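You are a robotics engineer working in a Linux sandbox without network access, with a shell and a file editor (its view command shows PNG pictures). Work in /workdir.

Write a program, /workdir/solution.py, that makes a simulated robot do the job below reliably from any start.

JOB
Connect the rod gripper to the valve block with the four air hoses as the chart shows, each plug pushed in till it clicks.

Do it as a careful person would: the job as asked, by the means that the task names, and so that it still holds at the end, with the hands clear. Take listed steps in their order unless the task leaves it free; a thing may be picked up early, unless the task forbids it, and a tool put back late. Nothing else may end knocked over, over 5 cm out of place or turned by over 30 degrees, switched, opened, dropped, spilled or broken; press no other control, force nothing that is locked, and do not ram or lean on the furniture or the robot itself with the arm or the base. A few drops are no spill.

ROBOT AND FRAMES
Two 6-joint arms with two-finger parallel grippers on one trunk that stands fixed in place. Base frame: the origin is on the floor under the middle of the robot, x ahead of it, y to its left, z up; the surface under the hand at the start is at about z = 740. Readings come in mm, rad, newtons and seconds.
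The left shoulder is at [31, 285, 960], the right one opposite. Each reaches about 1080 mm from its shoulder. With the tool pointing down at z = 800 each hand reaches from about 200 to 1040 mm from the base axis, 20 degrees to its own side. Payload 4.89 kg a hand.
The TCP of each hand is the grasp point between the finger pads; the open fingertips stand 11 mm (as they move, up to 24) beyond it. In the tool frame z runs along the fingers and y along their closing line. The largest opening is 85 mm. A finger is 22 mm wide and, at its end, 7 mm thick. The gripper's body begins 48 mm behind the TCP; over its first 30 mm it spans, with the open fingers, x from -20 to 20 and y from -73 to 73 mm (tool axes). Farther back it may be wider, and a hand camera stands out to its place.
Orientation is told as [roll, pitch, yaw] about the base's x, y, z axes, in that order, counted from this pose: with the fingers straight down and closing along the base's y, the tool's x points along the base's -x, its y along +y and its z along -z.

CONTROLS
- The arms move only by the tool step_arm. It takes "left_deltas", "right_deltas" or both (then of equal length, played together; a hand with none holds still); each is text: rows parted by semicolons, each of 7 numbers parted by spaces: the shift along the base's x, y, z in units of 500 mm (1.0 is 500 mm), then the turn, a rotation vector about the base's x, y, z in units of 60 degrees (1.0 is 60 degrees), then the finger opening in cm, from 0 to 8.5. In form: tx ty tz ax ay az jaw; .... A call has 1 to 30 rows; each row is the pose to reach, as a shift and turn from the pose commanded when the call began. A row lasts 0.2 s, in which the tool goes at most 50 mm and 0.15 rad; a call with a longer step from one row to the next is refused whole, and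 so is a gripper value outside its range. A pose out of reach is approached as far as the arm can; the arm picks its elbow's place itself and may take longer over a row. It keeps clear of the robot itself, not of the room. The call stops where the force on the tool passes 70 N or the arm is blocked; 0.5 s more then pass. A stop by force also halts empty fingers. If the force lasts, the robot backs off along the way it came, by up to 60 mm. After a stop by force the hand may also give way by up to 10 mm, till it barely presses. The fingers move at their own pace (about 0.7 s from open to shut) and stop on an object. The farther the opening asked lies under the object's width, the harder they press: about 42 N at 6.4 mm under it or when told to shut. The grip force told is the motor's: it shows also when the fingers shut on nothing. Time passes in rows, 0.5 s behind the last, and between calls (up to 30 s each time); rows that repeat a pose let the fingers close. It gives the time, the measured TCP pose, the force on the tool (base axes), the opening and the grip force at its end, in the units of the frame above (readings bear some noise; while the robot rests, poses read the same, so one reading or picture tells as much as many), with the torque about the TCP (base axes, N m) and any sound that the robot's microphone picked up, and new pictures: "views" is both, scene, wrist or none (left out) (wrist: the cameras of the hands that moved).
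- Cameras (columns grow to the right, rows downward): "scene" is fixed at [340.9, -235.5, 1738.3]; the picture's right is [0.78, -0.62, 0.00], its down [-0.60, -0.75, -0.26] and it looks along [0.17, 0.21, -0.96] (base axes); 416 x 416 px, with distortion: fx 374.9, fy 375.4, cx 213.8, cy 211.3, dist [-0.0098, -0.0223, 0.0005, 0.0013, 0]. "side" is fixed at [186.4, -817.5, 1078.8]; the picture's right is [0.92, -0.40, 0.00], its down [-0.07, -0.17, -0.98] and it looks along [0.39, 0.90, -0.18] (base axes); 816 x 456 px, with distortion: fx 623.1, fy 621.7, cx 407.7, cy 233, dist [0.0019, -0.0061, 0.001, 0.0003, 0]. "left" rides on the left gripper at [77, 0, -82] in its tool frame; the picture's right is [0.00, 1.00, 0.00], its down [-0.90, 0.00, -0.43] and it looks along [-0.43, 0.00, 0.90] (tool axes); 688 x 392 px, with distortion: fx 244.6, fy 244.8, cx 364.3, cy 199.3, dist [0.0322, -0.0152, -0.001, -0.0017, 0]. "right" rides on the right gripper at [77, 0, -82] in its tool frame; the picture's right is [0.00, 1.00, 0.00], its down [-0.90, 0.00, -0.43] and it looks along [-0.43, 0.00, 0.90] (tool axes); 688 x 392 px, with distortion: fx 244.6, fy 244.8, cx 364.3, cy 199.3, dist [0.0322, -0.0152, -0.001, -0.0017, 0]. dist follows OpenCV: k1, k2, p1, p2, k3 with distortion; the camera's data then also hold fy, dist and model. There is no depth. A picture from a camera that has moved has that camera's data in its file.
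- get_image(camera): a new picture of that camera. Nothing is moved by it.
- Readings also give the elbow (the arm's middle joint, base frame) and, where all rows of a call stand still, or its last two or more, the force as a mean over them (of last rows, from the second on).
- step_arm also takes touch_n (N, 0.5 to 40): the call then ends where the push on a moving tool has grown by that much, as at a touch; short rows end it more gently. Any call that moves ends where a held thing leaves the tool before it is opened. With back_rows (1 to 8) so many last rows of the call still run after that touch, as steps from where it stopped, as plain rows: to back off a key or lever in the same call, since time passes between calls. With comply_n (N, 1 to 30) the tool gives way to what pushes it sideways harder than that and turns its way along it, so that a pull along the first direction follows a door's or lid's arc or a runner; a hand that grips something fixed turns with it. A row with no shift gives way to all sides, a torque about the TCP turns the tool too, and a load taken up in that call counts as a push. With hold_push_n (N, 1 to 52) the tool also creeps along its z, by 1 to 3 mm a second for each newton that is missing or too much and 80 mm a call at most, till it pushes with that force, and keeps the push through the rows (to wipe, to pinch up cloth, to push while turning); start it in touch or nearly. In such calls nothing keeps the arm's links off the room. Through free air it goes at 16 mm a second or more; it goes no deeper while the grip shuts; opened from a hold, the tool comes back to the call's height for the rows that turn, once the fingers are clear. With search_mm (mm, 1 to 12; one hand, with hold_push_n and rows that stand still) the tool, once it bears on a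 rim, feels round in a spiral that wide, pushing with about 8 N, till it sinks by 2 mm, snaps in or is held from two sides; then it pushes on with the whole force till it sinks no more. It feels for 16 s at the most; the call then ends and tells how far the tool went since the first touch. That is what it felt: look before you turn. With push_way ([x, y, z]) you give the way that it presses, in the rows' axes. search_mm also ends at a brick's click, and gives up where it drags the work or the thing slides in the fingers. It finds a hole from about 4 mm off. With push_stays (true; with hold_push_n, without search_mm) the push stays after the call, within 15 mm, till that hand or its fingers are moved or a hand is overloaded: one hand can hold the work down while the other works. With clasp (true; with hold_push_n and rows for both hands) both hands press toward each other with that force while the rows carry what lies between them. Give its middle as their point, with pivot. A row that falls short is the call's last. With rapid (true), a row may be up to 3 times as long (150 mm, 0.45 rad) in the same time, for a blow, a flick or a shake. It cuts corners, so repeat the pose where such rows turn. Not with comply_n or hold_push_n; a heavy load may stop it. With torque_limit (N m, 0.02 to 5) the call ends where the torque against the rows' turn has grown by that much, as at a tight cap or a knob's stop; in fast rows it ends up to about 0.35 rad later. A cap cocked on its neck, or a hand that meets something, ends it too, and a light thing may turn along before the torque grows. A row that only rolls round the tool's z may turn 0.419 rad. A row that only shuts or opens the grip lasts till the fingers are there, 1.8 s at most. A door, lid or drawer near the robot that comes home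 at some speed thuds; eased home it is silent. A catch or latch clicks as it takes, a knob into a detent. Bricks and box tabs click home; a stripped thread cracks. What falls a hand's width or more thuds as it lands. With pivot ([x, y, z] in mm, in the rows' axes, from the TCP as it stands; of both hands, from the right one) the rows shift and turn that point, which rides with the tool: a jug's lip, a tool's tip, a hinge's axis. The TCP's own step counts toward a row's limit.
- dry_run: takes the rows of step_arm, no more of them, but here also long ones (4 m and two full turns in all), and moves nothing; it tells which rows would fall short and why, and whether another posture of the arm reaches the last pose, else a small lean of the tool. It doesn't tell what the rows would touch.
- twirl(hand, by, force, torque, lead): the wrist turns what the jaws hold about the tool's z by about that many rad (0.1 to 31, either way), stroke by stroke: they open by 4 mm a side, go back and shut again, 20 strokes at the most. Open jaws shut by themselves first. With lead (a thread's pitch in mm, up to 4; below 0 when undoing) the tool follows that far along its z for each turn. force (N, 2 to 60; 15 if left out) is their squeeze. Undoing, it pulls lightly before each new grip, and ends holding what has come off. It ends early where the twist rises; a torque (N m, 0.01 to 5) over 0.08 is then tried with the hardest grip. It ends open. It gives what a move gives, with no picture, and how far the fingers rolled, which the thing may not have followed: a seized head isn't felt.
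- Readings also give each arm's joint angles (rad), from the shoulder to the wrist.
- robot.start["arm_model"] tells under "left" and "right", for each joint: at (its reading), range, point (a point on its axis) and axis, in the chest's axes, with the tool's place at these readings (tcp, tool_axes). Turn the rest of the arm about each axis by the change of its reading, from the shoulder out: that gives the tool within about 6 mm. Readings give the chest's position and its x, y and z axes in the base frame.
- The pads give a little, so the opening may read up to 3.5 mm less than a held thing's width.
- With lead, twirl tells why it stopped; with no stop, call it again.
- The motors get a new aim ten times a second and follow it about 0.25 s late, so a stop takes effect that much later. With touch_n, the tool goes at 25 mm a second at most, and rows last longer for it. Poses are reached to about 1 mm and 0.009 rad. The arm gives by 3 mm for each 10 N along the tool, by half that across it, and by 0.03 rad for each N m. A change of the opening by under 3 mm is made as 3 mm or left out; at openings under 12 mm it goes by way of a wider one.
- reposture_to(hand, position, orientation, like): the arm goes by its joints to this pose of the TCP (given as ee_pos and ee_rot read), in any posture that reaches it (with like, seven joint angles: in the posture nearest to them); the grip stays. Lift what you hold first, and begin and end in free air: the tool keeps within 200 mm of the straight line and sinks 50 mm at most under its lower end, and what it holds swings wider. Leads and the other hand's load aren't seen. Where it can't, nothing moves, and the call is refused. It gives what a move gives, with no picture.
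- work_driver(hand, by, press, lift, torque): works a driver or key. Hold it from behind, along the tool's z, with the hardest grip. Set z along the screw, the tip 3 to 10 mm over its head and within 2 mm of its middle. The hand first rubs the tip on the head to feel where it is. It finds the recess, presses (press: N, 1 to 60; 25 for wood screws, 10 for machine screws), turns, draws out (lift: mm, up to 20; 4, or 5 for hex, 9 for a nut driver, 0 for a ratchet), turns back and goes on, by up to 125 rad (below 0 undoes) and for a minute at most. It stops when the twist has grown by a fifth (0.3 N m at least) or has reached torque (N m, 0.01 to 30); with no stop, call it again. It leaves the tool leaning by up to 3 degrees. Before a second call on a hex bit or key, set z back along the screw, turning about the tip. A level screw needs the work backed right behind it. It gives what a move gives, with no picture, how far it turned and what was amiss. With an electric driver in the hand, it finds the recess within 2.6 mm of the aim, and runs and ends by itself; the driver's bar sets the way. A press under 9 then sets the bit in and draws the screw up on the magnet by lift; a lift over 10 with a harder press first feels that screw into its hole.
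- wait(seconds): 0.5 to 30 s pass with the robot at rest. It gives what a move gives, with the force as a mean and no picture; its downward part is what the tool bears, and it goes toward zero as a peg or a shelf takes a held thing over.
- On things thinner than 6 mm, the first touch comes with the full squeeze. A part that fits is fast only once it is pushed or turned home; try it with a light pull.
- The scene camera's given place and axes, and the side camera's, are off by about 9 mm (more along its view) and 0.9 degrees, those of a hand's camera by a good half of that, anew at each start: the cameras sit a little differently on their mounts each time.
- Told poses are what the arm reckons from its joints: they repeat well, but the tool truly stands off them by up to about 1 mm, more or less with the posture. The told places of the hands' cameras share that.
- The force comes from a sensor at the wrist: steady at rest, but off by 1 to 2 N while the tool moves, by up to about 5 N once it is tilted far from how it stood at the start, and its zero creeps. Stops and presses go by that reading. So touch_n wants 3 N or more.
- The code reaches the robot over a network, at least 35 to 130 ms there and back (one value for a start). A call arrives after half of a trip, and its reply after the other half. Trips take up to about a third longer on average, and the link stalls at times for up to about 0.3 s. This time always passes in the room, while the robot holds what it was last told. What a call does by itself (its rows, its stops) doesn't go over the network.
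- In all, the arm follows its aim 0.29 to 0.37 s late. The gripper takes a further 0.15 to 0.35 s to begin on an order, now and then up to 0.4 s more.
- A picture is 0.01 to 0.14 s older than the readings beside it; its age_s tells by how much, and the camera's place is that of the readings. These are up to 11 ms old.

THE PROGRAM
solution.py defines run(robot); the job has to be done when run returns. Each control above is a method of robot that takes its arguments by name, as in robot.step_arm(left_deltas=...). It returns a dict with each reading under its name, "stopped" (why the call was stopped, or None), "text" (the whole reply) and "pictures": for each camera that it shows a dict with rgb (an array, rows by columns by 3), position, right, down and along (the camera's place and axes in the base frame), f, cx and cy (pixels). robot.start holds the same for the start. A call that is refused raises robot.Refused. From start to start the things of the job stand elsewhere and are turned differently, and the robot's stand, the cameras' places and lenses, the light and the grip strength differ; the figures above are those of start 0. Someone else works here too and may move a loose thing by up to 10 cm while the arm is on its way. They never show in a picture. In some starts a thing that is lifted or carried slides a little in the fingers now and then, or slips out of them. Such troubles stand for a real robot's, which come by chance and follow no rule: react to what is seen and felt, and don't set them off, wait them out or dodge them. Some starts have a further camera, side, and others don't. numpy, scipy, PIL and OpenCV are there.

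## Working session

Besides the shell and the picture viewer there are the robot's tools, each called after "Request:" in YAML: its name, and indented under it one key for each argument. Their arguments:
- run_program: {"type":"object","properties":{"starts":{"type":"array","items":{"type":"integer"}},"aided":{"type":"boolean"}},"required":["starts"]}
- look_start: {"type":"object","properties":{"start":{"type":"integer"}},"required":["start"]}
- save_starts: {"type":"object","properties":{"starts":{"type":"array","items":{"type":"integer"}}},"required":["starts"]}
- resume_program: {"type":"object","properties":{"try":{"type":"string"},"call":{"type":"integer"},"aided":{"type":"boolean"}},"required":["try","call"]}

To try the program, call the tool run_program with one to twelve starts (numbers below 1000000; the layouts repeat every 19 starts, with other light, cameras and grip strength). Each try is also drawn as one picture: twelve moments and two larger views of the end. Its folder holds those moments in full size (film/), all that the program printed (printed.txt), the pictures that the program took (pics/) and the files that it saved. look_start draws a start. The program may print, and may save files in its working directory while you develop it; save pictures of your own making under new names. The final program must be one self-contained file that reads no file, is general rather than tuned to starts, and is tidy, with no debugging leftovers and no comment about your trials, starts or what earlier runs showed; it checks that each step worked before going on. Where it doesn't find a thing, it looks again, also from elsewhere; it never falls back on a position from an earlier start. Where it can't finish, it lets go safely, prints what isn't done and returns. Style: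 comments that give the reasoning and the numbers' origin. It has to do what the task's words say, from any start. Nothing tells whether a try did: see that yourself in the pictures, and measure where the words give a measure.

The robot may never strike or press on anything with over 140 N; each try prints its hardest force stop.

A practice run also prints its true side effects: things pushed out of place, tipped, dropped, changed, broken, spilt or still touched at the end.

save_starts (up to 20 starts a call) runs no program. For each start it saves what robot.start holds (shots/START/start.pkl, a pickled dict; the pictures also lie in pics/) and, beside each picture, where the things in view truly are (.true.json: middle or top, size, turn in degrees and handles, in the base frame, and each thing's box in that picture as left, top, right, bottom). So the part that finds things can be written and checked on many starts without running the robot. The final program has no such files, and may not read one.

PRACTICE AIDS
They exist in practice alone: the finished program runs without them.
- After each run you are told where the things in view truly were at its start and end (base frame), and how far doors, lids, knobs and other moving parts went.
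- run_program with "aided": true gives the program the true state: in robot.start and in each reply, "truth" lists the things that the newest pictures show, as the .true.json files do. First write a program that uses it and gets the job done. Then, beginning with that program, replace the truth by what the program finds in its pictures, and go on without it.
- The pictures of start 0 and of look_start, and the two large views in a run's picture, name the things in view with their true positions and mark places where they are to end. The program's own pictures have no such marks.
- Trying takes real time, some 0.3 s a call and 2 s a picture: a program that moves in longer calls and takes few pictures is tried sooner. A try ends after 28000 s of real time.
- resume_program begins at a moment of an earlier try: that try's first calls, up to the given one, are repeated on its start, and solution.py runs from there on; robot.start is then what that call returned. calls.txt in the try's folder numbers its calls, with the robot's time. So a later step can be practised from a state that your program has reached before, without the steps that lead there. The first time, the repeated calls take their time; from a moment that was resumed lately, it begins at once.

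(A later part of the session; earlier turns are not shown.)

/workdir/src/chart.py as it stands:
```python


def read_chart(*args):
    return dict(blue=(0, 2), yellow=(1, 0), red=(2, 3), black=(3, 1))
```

View /workdir/v/a.png

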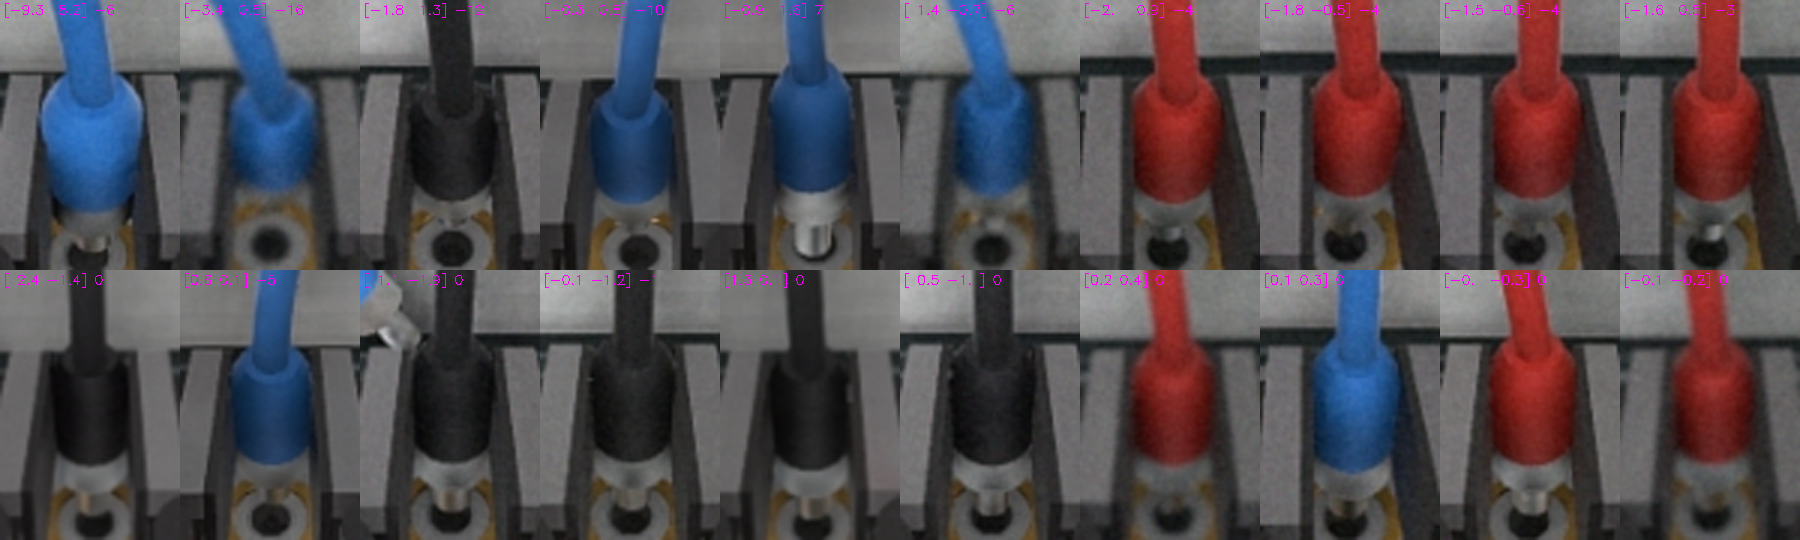

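```bash
cd /workdir && cat build.sh && wc -l src/*.py && cat src/base.py
```

```text
#!/bin/sh
cd /workdir; cat src/base.py src/calib.py src/chart.py src/hoses.py src/shapes.py src/work.py > solution.py
[ "$1" = dev ] && cat src/dev.py >> solution.py
python3 -m pyflakes solution.py 2>/dev/null || python3 -m py_compile solution.py
  242 src/base.py
   90 src/calib.py
    4 src/chart.py
   51 src/dev.py
  194 src/hoses.py
   39 src/shapes.py
  367 src/work.py
  987 total
import itertools

import cv2
import numpy as np
from scipy import ndimage, optimize
from scipy.spatial.transform import Rotation

# ---------------------------------------------------------------- sizes (mm)
TABLE = 740.0           # from the job sheet; every pick feels for the real height
PORT_HEIGHT = 45.0      # port axes over the table, measured in the hand cameras
PORT_PITCH = 38.0       # between neighbouring ports of a block
UP = np.array([0.0, 0.0, 1.0])
FINGERS_DOWN = np.diag([-1.0, 1.0, -1.0])


class Trouble(Exception):
    """A step failed in a way that ends the work."""


def heading(yaw):
    """Level unit vector; angles are in degrees throughout."""
    return np.array([np.cos(np.radians(yaw)), np.sin(np.radians(yaw)), 0.0])


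def tool_axes(yaw, tilt, roll=0.0):
    """Fingers down, tilted `tilt` toward `yaw`, and rolled about that heading."""
    turn = Rotation.from_euler("yxz", [-tilt, roll, yaw], degrees=True)
    return turn.as_matrix() @ FINGERS_DOWN


# -------------------------------------------------------------------- pictures
class View:
    """A hand camera's picture, with the pose that the tool had. The camera's
    pose follows from the tool's, so that what is seen is true to the fingers."""

    def __init__(self, picture, tool, camera):
        # The grey room (the brighter half) and the dark fingers (the darkest tenth)
        # show the camera's colour cast; they are mapped to 1 and 0.2 in every channel.
        raw = picture["rgb"].astype(np.float32)
        light = raw.sum(2)
        grey = np.median(raw[light >= np.median(light)], axis=0)
        dark = np.median(raw[light <= np.percentile(light, 10)], axis=0)
        self.rgb = np.maximum(0.2 + 0.8 * (raw - dark) / np.maximum(grey - dark, 1), 0.02)
        self.focal = np.array([picture["f"], picture.get("fy", picture["f"])])
        self.centre = np.array([picture["cx"], picture["cy"]])
        self.dist = np.array(picture.get("dist", np.zeros(5)), float)
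        self.tool = tool
        self.mount(camera)

    def mount(self, camera):
        """`camera` is its (place, axes) in the tool's frame."""
        self.at, self.axes = self.from_tool(camera[0]), self.tool[1] @ camera[1]

    def from_tool(self, points):
        return self.tool[0] + np.asarray(points) @ self.tool[1].T

    def project(self, points):
        q = (np.asarray(points) - self.at) @ self.axes
        depth = np.maximum(q[..., 2], 1e-3)
        x, y = np.clip(q[..., 0] / depth, -9, 9), np.clip(q[..., 1] / depth, -9, 9)
        k1, k2, p1, p2, k3 = self.dist
        # The lens polynomial only holds within the picture (r^2 < 3.2).
        r2 = np.minimum(x * x + y * y, 3.2)
        gain = 1 + r2 * (k1 + r2 * (k2 + r2 * k3))
        bent = np.stack([x * gain + 2 * p1 * x * y + p2 * (r2 + 2 * x * x),
                         y * gain + 2 * p2 * x * y + p1 * (r2 + 2 * y * y)], -1)
        return bent * self.focal + self.centre

    def rays(self, pixels):
        matrix = np.array([[self.focal[0], 0, self.centre[0]],
                           [0, self.focal[1], self.centre[1]], [0, 0, 1]])
        flat = cv2.undistortPoints(np.reshape(pixels, (-1, 1, 2)).astype(float), matrix, self.dist)[:, 0]
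        return np.column_stack([flat, np.ones(len(flat))]) @ self.axes.T

    def sample(self, image, points, outside=np.nan):
        """Values of `image` (laid out like the picture) at points in space."""
        return pick(image, self.project(points), outside)


def pick(image, pixels, outside=np.nan):
    """Bilinear samples of a float32 image at (column, row) places."""
    flat = pixels.reshape(-1, 2).astype(np.float32)
    wide = np.pad(flat, ((0, -len(flat) % 1024), (0, 0))).reshape(-1, 1024, 2)
    got = cv2.remap(image, wide, None, cv2.INTER_LINEAR, borderValue=(outside,) * 4)
    return got.reshape((-1,) + image.shape[2:])[:len(flat)].reshape(pixels.shape[:-1] + image.shape[2:])


# ------------------------------------------------------------------------ arms
class Hand:
    def __init__(self, name, side, start):
        self.name, self.side = name, side
        self.read(start)
        self.aim = (self.at, self.axes)
        self.jaw = min(85.0, self.gap)
        self.holding = False
        told = start["pictures"][name]
        self.camera = (self.axes.T @ (told["position"] - self.at),
                       self.axes.T @ np.column_stack([told[k] for k in ("right", "down", "along")]))

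    def read(self, reply):
        self.at = np.array(reply[self.name + "_ee_pos"], float)
        self.axes = Rotation.from_euler("xyz", reply[self.name + "_ee_rot"]).as_matrix() @ FINGERS_DOWN
        self.gap = reply[self.name + "_finger_gap"]
        self.force = np.array(reply.get(self.name + "_mean force", reply[self.name + "_ft_force"]), float)

    def rows(self, at, axes, count, rest):
        shift = (at - self.aim[0]) / 500
        turn = Rotation.from_matrix(axes @ self.aim[1].T).as_rotvec(degrees=True) / 60
        parts = [k / count for k in range(1, count + 1)] + [1.0] * rest
        return ";".join(" ".join("%.5f" % v for v in (*shift * p, *turn * p, self.jaw / 10)) for p in parts)


class Arms:
    """Straight moves to absolute poses. Rows count from the commanded pose,
    which is tracked here so that small following errors don't add up."""

    def __init__(self, robot):
        self.robot = robot
        self.left, self.right = Hand("left", 1, robot.start), Hand("right", -1, robot.start)
        self.hands = (self.left, self.right)
        self.heard = ""

    def move(self, goals, step=45.0, rest=0, **options):
        """Take each hand in `goals` to its (place, axes); returns why it stopped, or None."""
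        goals = {h: (np.array(at, float), h.aim[1] if axes is None else axes) for h, (at, axes) in goals.items()}
        count = 1
        for hand, (at, axes) in goals.items():
            turn = Rotation.from_matrix(axes @ hand.aim[1].T).magnitude()
            count = max(count, int(np.linalg.norm(at - hand.aim[0]) / step) + 1, int(turn / 0.14) + 1)
        count = min(count, 30 - rest)
        reply = self.robot.step_arm(**{h.name + "_deltas": h.rows(*goal, count, rest)
                                       for h, goal in goals.items()}, **options)
        self.heard += reply.get("heard") or ""
        for hand in self.hands:
            hand.read(reply)
        stopped = reply["stopped"]
        for hand, (at, axes) in goals.items():
            # After a stop, or at the end of its reach, the arm counts on from where it is.
            short = np.linalg.norm(hand.at - at) > 8 or Rotation.from_matrix(axes @ hand.axes.T).magnitude() > 0.1
            hand.aim = (hand.at, hand.axes) if reply["stopped"] or short else (at, axes)
            stopped = stopped or ("fell short" if short else None)
        return stopped

    def reaches(self, hand, at, axes):
        reply = self.robot.dry_run(**{hand.name + "_deltas": hand.rows(at, axes, 1, 0)})
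        return "every row is in reach" in reply["text"]

    def other(self, hand):
        return self.right if hand is self.left else self.left

    def look(self, hand):
        picture = self.robot.get_image(camera=hand.name)["pictures"][hand.name]
        return View(picture, (hand.at, hand.axes), hand.camera)


# ---------------------------------------------------------------------- blocks
class Block:
    """A row of four ports. `centre` lies on the face, `yaw` points into it;
    ports count from the robot's left."""

    def __init__(self, centre, yaw):
        self.centre, self.yaw = np.array(centre, float), float(yaw)

    def point(self, inward, left, up):
        inward, left, up = (np.asarray(v, float)[..., None] for v in (inward, left, up))
        return self.centre + inward * heading(self.yaw) + left * heading(self.yaw + 90) + up * UP

    def local(self, points):
        return (points - self.centre) @ np.column_stack([heading(self.yaw), heading(self.yaw + 90), UP])

    def port(self, index):
        return self.point(0, (1.5 - index) * PORT_PITCH, 0)


def port_likeness(view, image, places):
    """How much each place looks like a port that faces the robot: a dark hole
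    (radius 4) in a grey field, within a closed brass ring (radius 9)."""
    turn = np.radians(np.arange(0, 360, 45))
    circle = np.column_stack([0 * turn, np.cos(turn), np.sin(turn)])
    hole, ring, field = (view.sample(image, places[..., None, :] + r * circle) for r in (1.5, 9.0, 13.5))
    light = field[..., 0].mean(-1) + 0.02
    brass = ((ring[..., 0] - ring[..., 2]) - (field[..., 0] - field[..., 2])) / light[..., None]
    dark = np.minimum(ring[..., 0], field[..., 0]).min(-1) / light - hole[..., 0].mean(-1) / light
    return np.nan_to_num(np.sqrt(np.maximum(np.sort(brass, -1)[..., 1], 0) * np.maximum(dark, 0)))


def find_blocks(view):
    """Rows of four ports in a view, as (score, block), the best two."""
    cell = 1.5
    xs, ys = np.arange(450, 950, cell), np.arange(-500, 600, cell)
    image = cv2.GaussianBlur(view.rgb, (0, 0), 0.5)
    grid = np.stack(np.broadcast_arrays(xs[:, None], ys, TABLE + PORT_HEIGHT), -1)
    # Only places with some brass nearby are worth the full test.
    warm = cv2.dilate(image[..., 0] - image[..., 2], np.ones((21, 21)))
    worth = view.sample(warm, grid, 0) > 0.08
    like = np.zeros(worth.shape, np.float32)
    like[worth] = port_likeness(view, image, grid[worth])
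    like = cv2.dilate(like, np.ones((3, 3)))
    yaws = np.arange(-30, 30.1, 1.5)
    scores = []
    for yaw in yaws:
        four = np.array([ndimage.shift(like, np.round((k - 1.5) * PORT_PITCH / cell * heading(yaw + 90)[:2]), order=0)
                         for k in range(4)])
        scores.append(cv2.blur(four.min(0) + four.mean(0), (3, 3)) / 2)
    scores = np.array(scores)
    found = []
    for _ in range(2):
        k, i, j = np.unravel_index(scores.argmax(), scores.shape)
        found.append((float(scores[k, i, j]), Block(grid[i, j], yaws[k])))
        scores[:, np.linalg.norm(grid - grid[i, j], axis=-1) < 4 * PORT_PITCH] = 0
    return found


def port_pixel(view, block, index, reach):
    """Where the picture shows a port's hole, within `reach` mm of where it is expected; or None."""
    cell = 0.25
    def square(half):
        return np.meshgrid(*[np.arange(-half, half + cell / 2, cell)] * 2)
    left, up = square(12 + reach)
    middle = (1.5 - index) * PORT_PITCH
    patch = view.sample(view.rgb, block.point(0, middle + left, up))
    if np.isnan(patch).any():
        return None
    # In red light brass is as bright as the face, which leaves only the flat hole;
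    # the raised ring would shift with the angle of view.
    radius = np.hypot(*square(12))
    hole = cv2.GaussianBlur((radius > 4).astype(np.float32), (0, 0), 0.5 / cell)
    ring = cv2.GaussianBlur((abs(radius - 9) < 1.55).astype(np.float32), (0, 0), 0.5 / cell)
    inner = slice(int(5 / cell), -int(5 / cell))
    holes = cv2.matchTemplate(patch[inner, inner, 0].copy(), hole[inner, inner].copy(), cv2.TM_CCOEFF_NORMED)
    rings = cv2.matchTemplate(patch[..., 0] - patch[..., 2], ring, cv2.TM_CCOEFF_NORMED)
    i, j = np.unravel_index(np.where(rings > 0.45, holes, 0).argmax(), holes.shape)
    if holes[i, j] < 0.8 or rings[i, j] <= 0.45 or not (0 < i < len(holes) - 1 and 0 < j < len(holes) - 1):
        return None
    up, left = (np.array([i + peak(holes[i - 1:i + 2, j]), j + peak(holes[i, j - 1:j + 2])]) * cell - reach)
    return view.project(block.point(0, middle + left, up))


def peak(three):
    """Offset of the top of the parabola through three neighbouring values."""
    a, b, c = three
    return float(np.clip(0.5 * (a - c) / min(a - 2 * b + c, -1e-9), -1, 1))
```

```bash
cd /workdir && cat src/work.py src/dev.py
```

```text
# --------------------------------------------------------------------- the job
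GRIP_TILT = 15.0        # keeps the hand's body behind the plug, away from the block
HIGH = TABLE + 190      # TCP height that clears the blocks' tops (152) with the fingertips (24)
CARRY = TABLE + 100     # TCP height that takes a held plug over seated ones
APART = 220.0           # between the hands: their widths (150) and their lean


def grip_pose(spot, depth=20.5):
    """The hand's pose that has `spot` (a place and heading) on the pads, `depth` beyond the TCP.
    The shut fingertips end at 24; at 20.5 they stay 1 mm over the table on a lying plug."""
    axes = tool_axes(spot.yaw, GRIP_TILT)
    return spot.centre - depth * axes[:, 2], axes


def sleeve_of(plug):
    return Plug(plug.point(-8), plug.yaw)


class Job:
    def __init__(self, robot):
        self.arms = Arms(robot)
        self.blocks = {}        # hand: the block on its side
        self.middle = None      # a Block midway between the two
        self.ports = {}         # colour: {hand: port index}
        self.seated = set()     # (colour, hand)

    # ------------------------------------------------------------- getting about
    def go(self, hand, at, axes=None, **options):
        return self.arms.move({hand: (at, axes)}, **options)

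    def rise(self, hand, height):
        if hand.aim[0][2] < height - 5:
            self.go(hand, [*hand.aim[0][:2], height])

    def give_way(self, hand, place):
        """Take `hand` to its own side of `place`, so that the other hand can work there."""
        at = hand.aim[0].copy()
        gap = APART if hand.holding else APART + 80
        if hand.side * (at[1] - place[1]) > gap - 10:
            return
        self.rise(hand, CARRY if hand.holding else HIGH)
        at[0] = min(at[0], self.middle.centre[0] - 90)
        at[1:] = place[1] + hand.side * gap, CARRY if hand.holding else HIGH + 30
        self.go(hand, at, tool_axes(self.middle.yaw, GRIP_TILT), step=25 if hand.holding else 45)

    def travel(self, hand, at, axes):
        """Take an empty hand to a pose in free air, over everything on the way."""
        self.give_way(self.arms.other(hand), at)
        if np.linalg.norm((at - hand.aim[0])[:2]) > 70:
            self.rise(hand, HIGH)
            if at[2] < HIGH - 50:
                self.go(hand, [*at[:2], HIGH], axes)
        return self.go(hand, at, axes, rest=2)

    # ------------------------------------------------------------------ looking
    def find_the_blocks(self):
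        arms = self.arms
        first = {hand: View(arms.robot.start["pictures"][hand.name], (hand.at, hand.axes), hand.camera)
                 for hand in arms.hands}
        # Places about the middle of the arms' reach from which the whole table shows.
        for x, shift in ((400, 0), (430, 110), (430, -110), (330, 50), (520, -50)):
            arms.move({hand: ([x, shift + hand.side * 200, 1010], tool_axes(0, 30)) for hand in arms.hands}, rest=2)
            views = {hand: arms.look(hand) for hand in arms.hands}
            found = []
            for hand, view in views.items():
                hand.camera = roughly_mounted(hand.camera, [first[hand], view], hand.gap)
                view.mount(hand.camera)
                found += find_blocks(view)
            found = [block for score, block in sorted(found, key=lambda entry: -entry[0]) if score > 0.09]
            found = found[:1] + [b for b in found if np.linalg.norm(b.centre - found[0].centre) > 150][:1]
            if len(found) == 2 and self.measure(sorted(found, key=lambda b: -b.centre[1]), views):
                return
        raise Trouble("the two blocks were not found")

    def measure(self, blocks, survey):
        """Each hand measures the block on its side, and its own camera with it."""
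        arms = self.arms
        views = {hand: [survey[hand]] for hand in arms.hands}
        for inward, out, up, yaw, tilt in ((-110, 20, 120, 0, 35), (-60, 50, 70, -15, 35),
                                           (-75, 10, 60, 0, 20), (-130, 10, 75, 0, 30)):
            arms.move({hand: (block.point(inward, hand.side * out, up), tool_axes(block.yaw + hand.side * yaw, tilt))
                       for hand, block in zip(arms.hands, blocks)}, rest=2)
            for hand in arms.hands:
                views[hand].append(arms.look(hand))
        fits = [calibrate(hand.camera, views[hand], block, hand.gap) for hand, block in zip(arms.hands, blocks)]
        if None in fits:
            return False
        for hand, (camera, block) in zip(arms.hands, fits):
            hand.camera, self.blocks[hand] = camera, block
        left, right = self.blocks.values()
        self.middle = Block((left.centre + right.centre) / 2, (left.yaw + right.yaw) / 2)
        return True

    def solids(self, looking):
        """Everything of known shape that a hand's camera may have in front of the table."""
        other = self.arms.other(looking)
        solids = gripper_solids(looking.at, looking.axes, looking.gap)[:4] + gripper_solids(other.at, other.axes, other.gap)
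        for block in self.blocks.values():
            solids += block_solids(block)
        for colour, hand in self.seated:
            block = self.blocks[hand]
            solids.append(block.port(self.ports[colour][hand]) - block.centre
                          + block.point(*box([-33, 0], [-8, 8], [-8, 8]).T))
        if other.holding:
            solids.append(other.at + box([-35, 35], [-9, 9], [5, 40]) @ other.axes.T)
        return solids

    def ground(self, hand, centre, half):
        return Map(self.arms.look(hand), self.solids(hand), centre, half)

    def overview(self, colours, inward=-50, left=0, spread=160):
        """The loose plugs of these colours as seen from high up by the free hands, each with its hose."""
        hands = [hand for hand in self.arms.hands if not hand.holding]
        goals = {hand: (self.middle.point(inward, left + hand.side * spread, 195), tool_axes(self.middle.yaw, -18))
                 for hand in hands}
        for hand in hands:
            hand.jaw = 85
            self.rise(hand, HIGH)
        if len(hands) == 1:
            self.give_way(self.arms.other(hands[0]), goals[hands[0]][0])
        self.arms.move(goals, rest=2)
        found = {colour: [] for colour in colours}
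        for hand in hands:
            ground = self.ground(hand, hand.at, 420)
            for colour in colours:
                for plug in find_plugs(ground, colour):
                    # The table in front of the chart, which is as colourful as the hoses.
                    if -340 < self.middle.local(plug.centre)[0] < 110:
                        plug.hose = trace(ground, colour, plug)
                        # Of two sightings the one from more nearly above is the truer.
                        plug.score -= 2e-4 * np.linalg.norm((plug.centre - ground.eye)[:2])
                        found[colour].append(plug)
        return {colour: distinct(plugs) for colour, plugs in found.items()}

    def search(self, colour, count):
        """The `count` loose plugs of a hose, looked for from several places."""
        seen = []
        for inward, left, spread in ((-50, 0, 160), (-10, 0, 280), (-150, 60, 140), (-50, -120, 140), (-50, 120, 140)):
            seen = distinct(seen + self.overview([colour], inward, left, spread)[colour])
            if len(seen) >= count and seen[count - 1].score > CLEAR_FIT - 0.04:
                break
        if len(seen) < count:
            raise Trouble("a plug of the %s hose was not found" % colour)
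        return seen[:count]

    def look_down(self, hand, colour, guess):
        """The map from right above a plug, where heights can't mislead, and the plug in it (or None)."""
        axes = tool_axes(np.clip(guess.yaw, -60, 60), -12)
        for looking in (hand, self.arms.other(hand)):
            at = guess.point(-35) + 250 * UP - axes @ looking.camera[0]
            if not looking.holding and self.arms.reaches(looking, at, axes):
                break
        else:
            looking = hand
        looking.jaw = 28
        self.travel(looking, at, axes)
        ground = self.ground(looking, guess.point(-35), 230)
        # Nearness to the expected place tells the plug from its twin.
        def merit(plug):
            return plug.score - 0.004 * min(np.linalg.norm(plug.centre - guess.centre), 60)
        plug = max(find_plugs(ground, colour), key=merit, default=None)
        if plug is None or plug.score < (0.5 if np.linalg.norm(plug.centre - guess.centre) < 8 else CLEAR_FIT):
            return ground, None
        return ground, plug

    # ----------------------------------------------------------------- handling
    def pinch(self, hand, at, axes, width):
        """Go down the last stretch by touch and shut the fingers. Whether they hold something that wide."""
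        self.go(hand, at + 14 * UP, axes, rest=1)
        self.go(hand, at, axes, step=1.5, touch_n=5)
        # A fingertip on another hose stops 6 mm early.
        if hand.at[2] < at[2] + 3:
            opening, hand.jaw = hand.jaw, 0
            self.go(hand, hand.aim[0], rest=3)
            if width - 3.5 < hand.gap < width + 1.5:
                return True
            hand.jaw = opening
            self.go(hand, hand.aim[0], rest=3)
        self.rise(hand, CARRY)
        return False

    def grasp(self, hand, colour, plug, room):
        # A finger is 7 thick; it is to pass midway between the plug and what lies next to it.
        hand.jaw = float(np.clip(room, 18, 25))
        at, axes = grip_pose(sleeve_of(plug))
        self.travel(hand, at + 38 * UP, axes)
        ground = self.ground(hand, plug.centre, 70)
        near = fit_plug(ground, colour, ground.unknown(colour), plug, [(6, 12), (2, 4), (0.8, 2)])
        self.note("hover", colour, plug, near)
        if near.score < 0.6:
            return False
        at, axes = grip_pose(sleeve_of(near))
        hand.holding = self.pinch(hand, at + 0.5 * UP, axes, 2 * PLUG_RADIUS)
        if hand.holding:
            self.rise(hand, CARRY)
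        return hand.holding

    def pull_free(self, hand, colour, ground, taken, plug):
        """Take the hose behind a plug that can't be grasped, and lay it where there is room."""
        hose = trace(ground, colour, plug)
        spots = [Plug(row[:3], hose[max(k - 2, 0):k + 3, 3].mean()) for k, row in enumerate(hose)]
        def hindrance(k):
            blocked = hits_block(self.blocks.values(), *grip_pose(spots[k]), 18) or abs(spots[k].yaw) > 110
            return 6 * k + 25 * max(17 - finger_room(ground, taken, spots[k], 3), 0) + 1000 * blocked
        if len(spots) < 4:
            return plug
        k = min(range(2, len(spots)), key=hindrance)
        spot = spots[k]
        # The hose itself goes along, so it isn't in its own way.
        rest = taken.copy()
        line = np.round(ground.pixels(np.vstack([plug.point([9, -9]), hose[:k + 8, :3]]))).astype(np.int32)
        cv2.polylines(rest, [line[:2]], False, 0, 19)
        cv2.polylines(rest, [line[1:]], False, 0, 11)
        free = cv2.distanceTransform((1 - cv2.morphologyEx(rest, cv2.MORPH_OPEN, np.ones((3, 3)))).astype(np.uint8), cv2.DIST_L2, 3)
        shifts = box(np.arange(-110, 21, 5), np.arange(-90, 91, 5), [0])
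        room = ground.value(free, plug.point(np.arange(-20, 6, 5))[:, None] + shifts).min(0)
        backward = -shifts @ heading(spot.yaw)
        sideways = shifts @ heading(spot.yaw + 90)
        depth = self.middle.local(plug.centre + shifts)[:, 0]
        # A plug follows a pull along its hose from any distance, but sideways only on a short end.
        cost = (8 * np.maximum(30 - room, 0) + 0.5 * abs(backward) + abs(sideways) * (0.3 + k / 10)
                - 0.15 * hand.side * sideways + 2 * np.maximum(-backward, 0)
                + 3 * np.maximum(depth + 75, 0) + 3 * np.maximum(-260 - depth, 0)
                + 5 * np.maximum(35 - np.linalg.norm(shifts, axis=1), 0))
        shift = shifts[cost.argmin()]
        self.note("pull", colour, plug, spot, shift)
        at, axes = grip_pose(Plug([*spot.centre[:2], LYING], spot.yaw))
        if not self.arms.reaches(hand, at, axes) and not self.arms.other(hand).holding:
            hand = self.arms.other(hand)
        hand.jaw = 17
        self.travel(hand, at + 38 * UP, axes)
        if not self.pinch(hand, at + 0.3 * UP, axes, 6):
            return plug
        for place in (at + 14 * UP, at + shift + 14 * UP, at + shift + 2 * UP):
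            if self.go(hand, place, step=5, touch_n=8):
                break
        self.let_go(hand)
        return Plug(plug.centre + (hand.at - at) * [1, 1, 0], plug.yaw)

    def let_go(self, hand):
        hand.jaw, hand.holding = hand.gap + 11, False
        self.go(hand, hand.aim[0], rest=3)
        self.go(hand, hand.aim[0] + 40 * UP, step=15)

    def fetch(self, hand, colour, guess):
        """Try to get the plug expected at `guess` into the hand."""
        for _ in range(5):
            ground, plug = self.look_down(hand, colour, guess)
            if plug is None:
                return False
            taken = clutter(ground, plug)
            room = finger_room(ground, taken, sleeve_of(plug), PLUG_RADIUS)
            pose = grip_pose(sleeve_of(plug))
            self.note("plug", colour, plug, room)
            if room >= 17 and not hits_block(self.blocks.values(), *pose, 25) and self.arms.reaches(hand, *pose):
                if self.grasp(hand, colour, plug, room):
                    return True
                guess = plug
            else:
                guess = self.pull_free(hand, colour, ground, taken, plug)
        return False

    def port_pose(self, hand, colour, depth, rise=0.0):
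        """The hand's pose with the held plug's tip `depth` inside its port."""
        block = self.blocks[hand]
        port = block.port(self.ports[colour][hand])
        return grip_pose(sleeve_of(Plug(port + (depth - PLUG_HALF) * heading(block.yaw) + rise * UP, block.yaw)))

    def insert(self, hand, colour):
        arms = self.arms
        self.go(hand, *self.port_pose(hand, colour, -22, 10), step=15)
        for rise in (0, 3, -3, 6, -6):
            self.go(hand, *self.port_pose(hand, colour, -5, rise), step=8, rest=2)
            self.note("before", colour, hand)
            self.go(hand, *self.port_pose(hand, colour, 12, rise), step=0.6, touch_n=5)
            depth = (hand.at - self.port_pose(hand, colour, 0)[0]) @ heading(self.blocks[hand].yaw)
            self.note("probe", colour, depth)
            if depth < 3:
                continue
            arms.heard = ""
            self.go(hand, *self.port_pose(hand, colour, 21, rise), step=1.5, touch_n=30)
            self.note("pushed", colour, (hand.at - self.port_pose(hand, colour, 0)[0]) @ heading(self.blocks[hand].yaw))
            if "snap" in arms.heard:
                self.seated.add((colour, hand))
                self.let_go(hand)
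                return True
            break
        self.go(hand, *self.port_pose(hand, colour, -15), step=3)
        return False

    def lay_down(self, hand):
        at = hand.aim[0].copy()
        at[0] = min(at[0], self.middle.centre[0] - 110)
        self.go(hand, at, step=15)
        self.go(hand, [*at[:2], LYING + 35], step=15)
        self.go(hand, [*at[:2], LYING + 21], step=1.5, touch_n=4)
        self.let_go(hand)

    def connect(self, colour, plugs):
        """One go at a hose: take its loose ends in hand, and put them into their ports."""
        arms = self.arms
        hands = [hand for hand in arms.hands if (colour, hand) not in self.seated]
        if len(hands) == 2:
            # Followed from its left end, a hose that lies in a U turns left, crossed or not.
            def leftness(plug):
                return plug.hose[-1, 3] - plug.hose[0, 3]
            twist = leftness(plugs[0]) - leftness(plugs[1])
            if (twist if abs(twist) > 40 else plugs[0].centre[1] - plugs[1].centre[1]) < 0:
                plugs = plugs[::-1]
        ends = dict(zip(hands, plugs))
        # The farther hand goes first, since it then gives way toward its own side.
        for hand in sorted(hands, key=lambda h: h.side * (ends[h].centre[1] - self.middle.centre[1])):
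            if not self.fetch(hand, colour, ends[hand]):
                if not arms.other(hand).holding or not self.fetch(hand, colour, self.search(colour, 1)[0]):
                    break
        for hand in [hand for hand in arms.hands if hand.holding]:
            other = arms.other(hand)
            at, axes = self.port_pose(hand, colour, -45, 35)
            goals = {hand: (at, axes)}
            if other.holding:
                beside = self.port_pose(other, colour, -45, 35)[0]
                beside[1] = at[1] + other.side * max(other.side * (beside[1] - at[1]), APART)
                goals[other] = (beside, axes)
            else:
                self.give_way(other, at)
            arms.move(goals, step=20)
            if not self.insert(hand, colour):
                self.lay_down(hand)

    def loose(self, colour):
        return sum((colour, hand) not in self.seated for hand in self.arms.hands)

    def work(self):
        self.find_the_blocks()
        self.ports = {colour: dict(zip(self.arms.hands, ports)) for colour, ports in read_chart().items()}
        for _ in range(10):
            todo = [colour for colour in self.ports if self.loose(colour)]
            if not todo:
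                return
            found = self.overview(todo)
            # Hoses in front of the ports go first, before seated ones hang over them.
            def turn(colour):
                plugs = found[colour][:self.loose(colour)]
                if len(plugs) < self.loose(colour) or plugs[-1].score < CLEAR_FIT - 0.04:
                    return 1000
                return abs(np.mean([self.middle.local(plug.centre)[1] for plug in plugs]))
            colour = min(todo, key=turn)
            count = self.loose(colour)
            self.connect(colour, found[colour][:count] if turn(colour) < 1000 else self.search(colour, count))

    def note(self, *args):
        pass


def run(robot):
    job = Job(robot)
    try:
        job.work()
    except Trouble as trouble:
        print("Stopped:", trouble)
    for hand in job.arms.hands:
        if hand.holding:
            job.lay_down(hand)
    job.overview([])
    print("seated", len(job.seated))


# ---- development logging (not part of the final program)
import pickle, sys, traceback
LOG = dict(views=[], moves=[], notes=[])
_look, _move, _run = Arms.look, Arms.move, run
def _who():
    return [f.name for f in traceback.extract_stack() if f.name in Job.__dict__][-3:]
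class _Spy:
    def __init__(s, r): s.r = r; s.n = 0; s.last = None
    def __getattr__(s, k):
        a = getattr(s.r, k)
        if k in ("step_arm", "get_image", "dry_run", "wait"):
            def f(**kw):
                s.n += 1; s.last = a(**kw); return s.last
            return f
        return a
def look(self, hand):
    v = _look(self, hand); r = self.robot.last; p = r["pictures"][hand.name]
    pic = {k: x for k, x in p.items() if k != "rgb"}; pic["png"] = cv2.imencode(".png", p["rgb"])[1]
    o = self.other(hand)
    LOG["views"].append(dict(n=self.robot.n, who=_who(), cam=hand.name, pic=pic, tool=(hand.at, hand.axes), camera=hand.camera, gap=hand.gap,
                             truth=r.get("truth"), holding=hand.holding, other=(o.at, o.axes, o.gap, o.holding),
                             seated=[(c, h.name) for c, h in JOB.seated], blocks=[(b.centre, b.yaw) for b in JOB.blocks.values()]))
    return v
def move(self, goals, **kw):
    s = _move(self, goals, **kw); r = self.robot.last
    LOG["moves"].append(dict(n=self.robot.n, who=_who(), stopped=s, heard=r.get("heard"), kw=kw, t=r["time"],
        hands={h.name: (np.array(g[0], float), h.at, h.force, h.gap) for h, g in goals.items()}))
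    if (s and "touch_n" not in kw) or (r.get("heard") and r.get("heard") != "snap"):
        LOG["notes"].append(f"{self.robot.n} !! {_who()} stopped {s} heard {r.get('heard')}")
    return s
def note(self, tag, *a):
    def f(x):
        if isinstance(x, Plug): return "(%.1f %.1f %.0f s%.2f)" % (*x.centre[:2], x.yaw, x.score)
        if isinstance(x, Hand):
            self.arms.look(x); return x.name
        if isinstance(x, (float, np.floating)): return "%.2f" % x
        if isinstance(x, np.ndarray): return str(np.round(x, 1).tolist())
        return str(x)
    LOG["notes"].append(" ".join([str(self.arms.robot.n), tag] + [f(x) for x in a]))
_init = Job.__init__
def init(self, robot):
    global JOB
    JOB = self; _init(self, robot)
Arms.look, Arms.move, Job.note, Job.__init__ = look, move, note, init
def run(robot):
    try:
        _run(_Spy(robot))
    finally:
        pickle.dump(LOG, open("log.pkl", "wb")); open("notes.txt", "w").write("\n".join(LOG["notes"]) + "\n")
```

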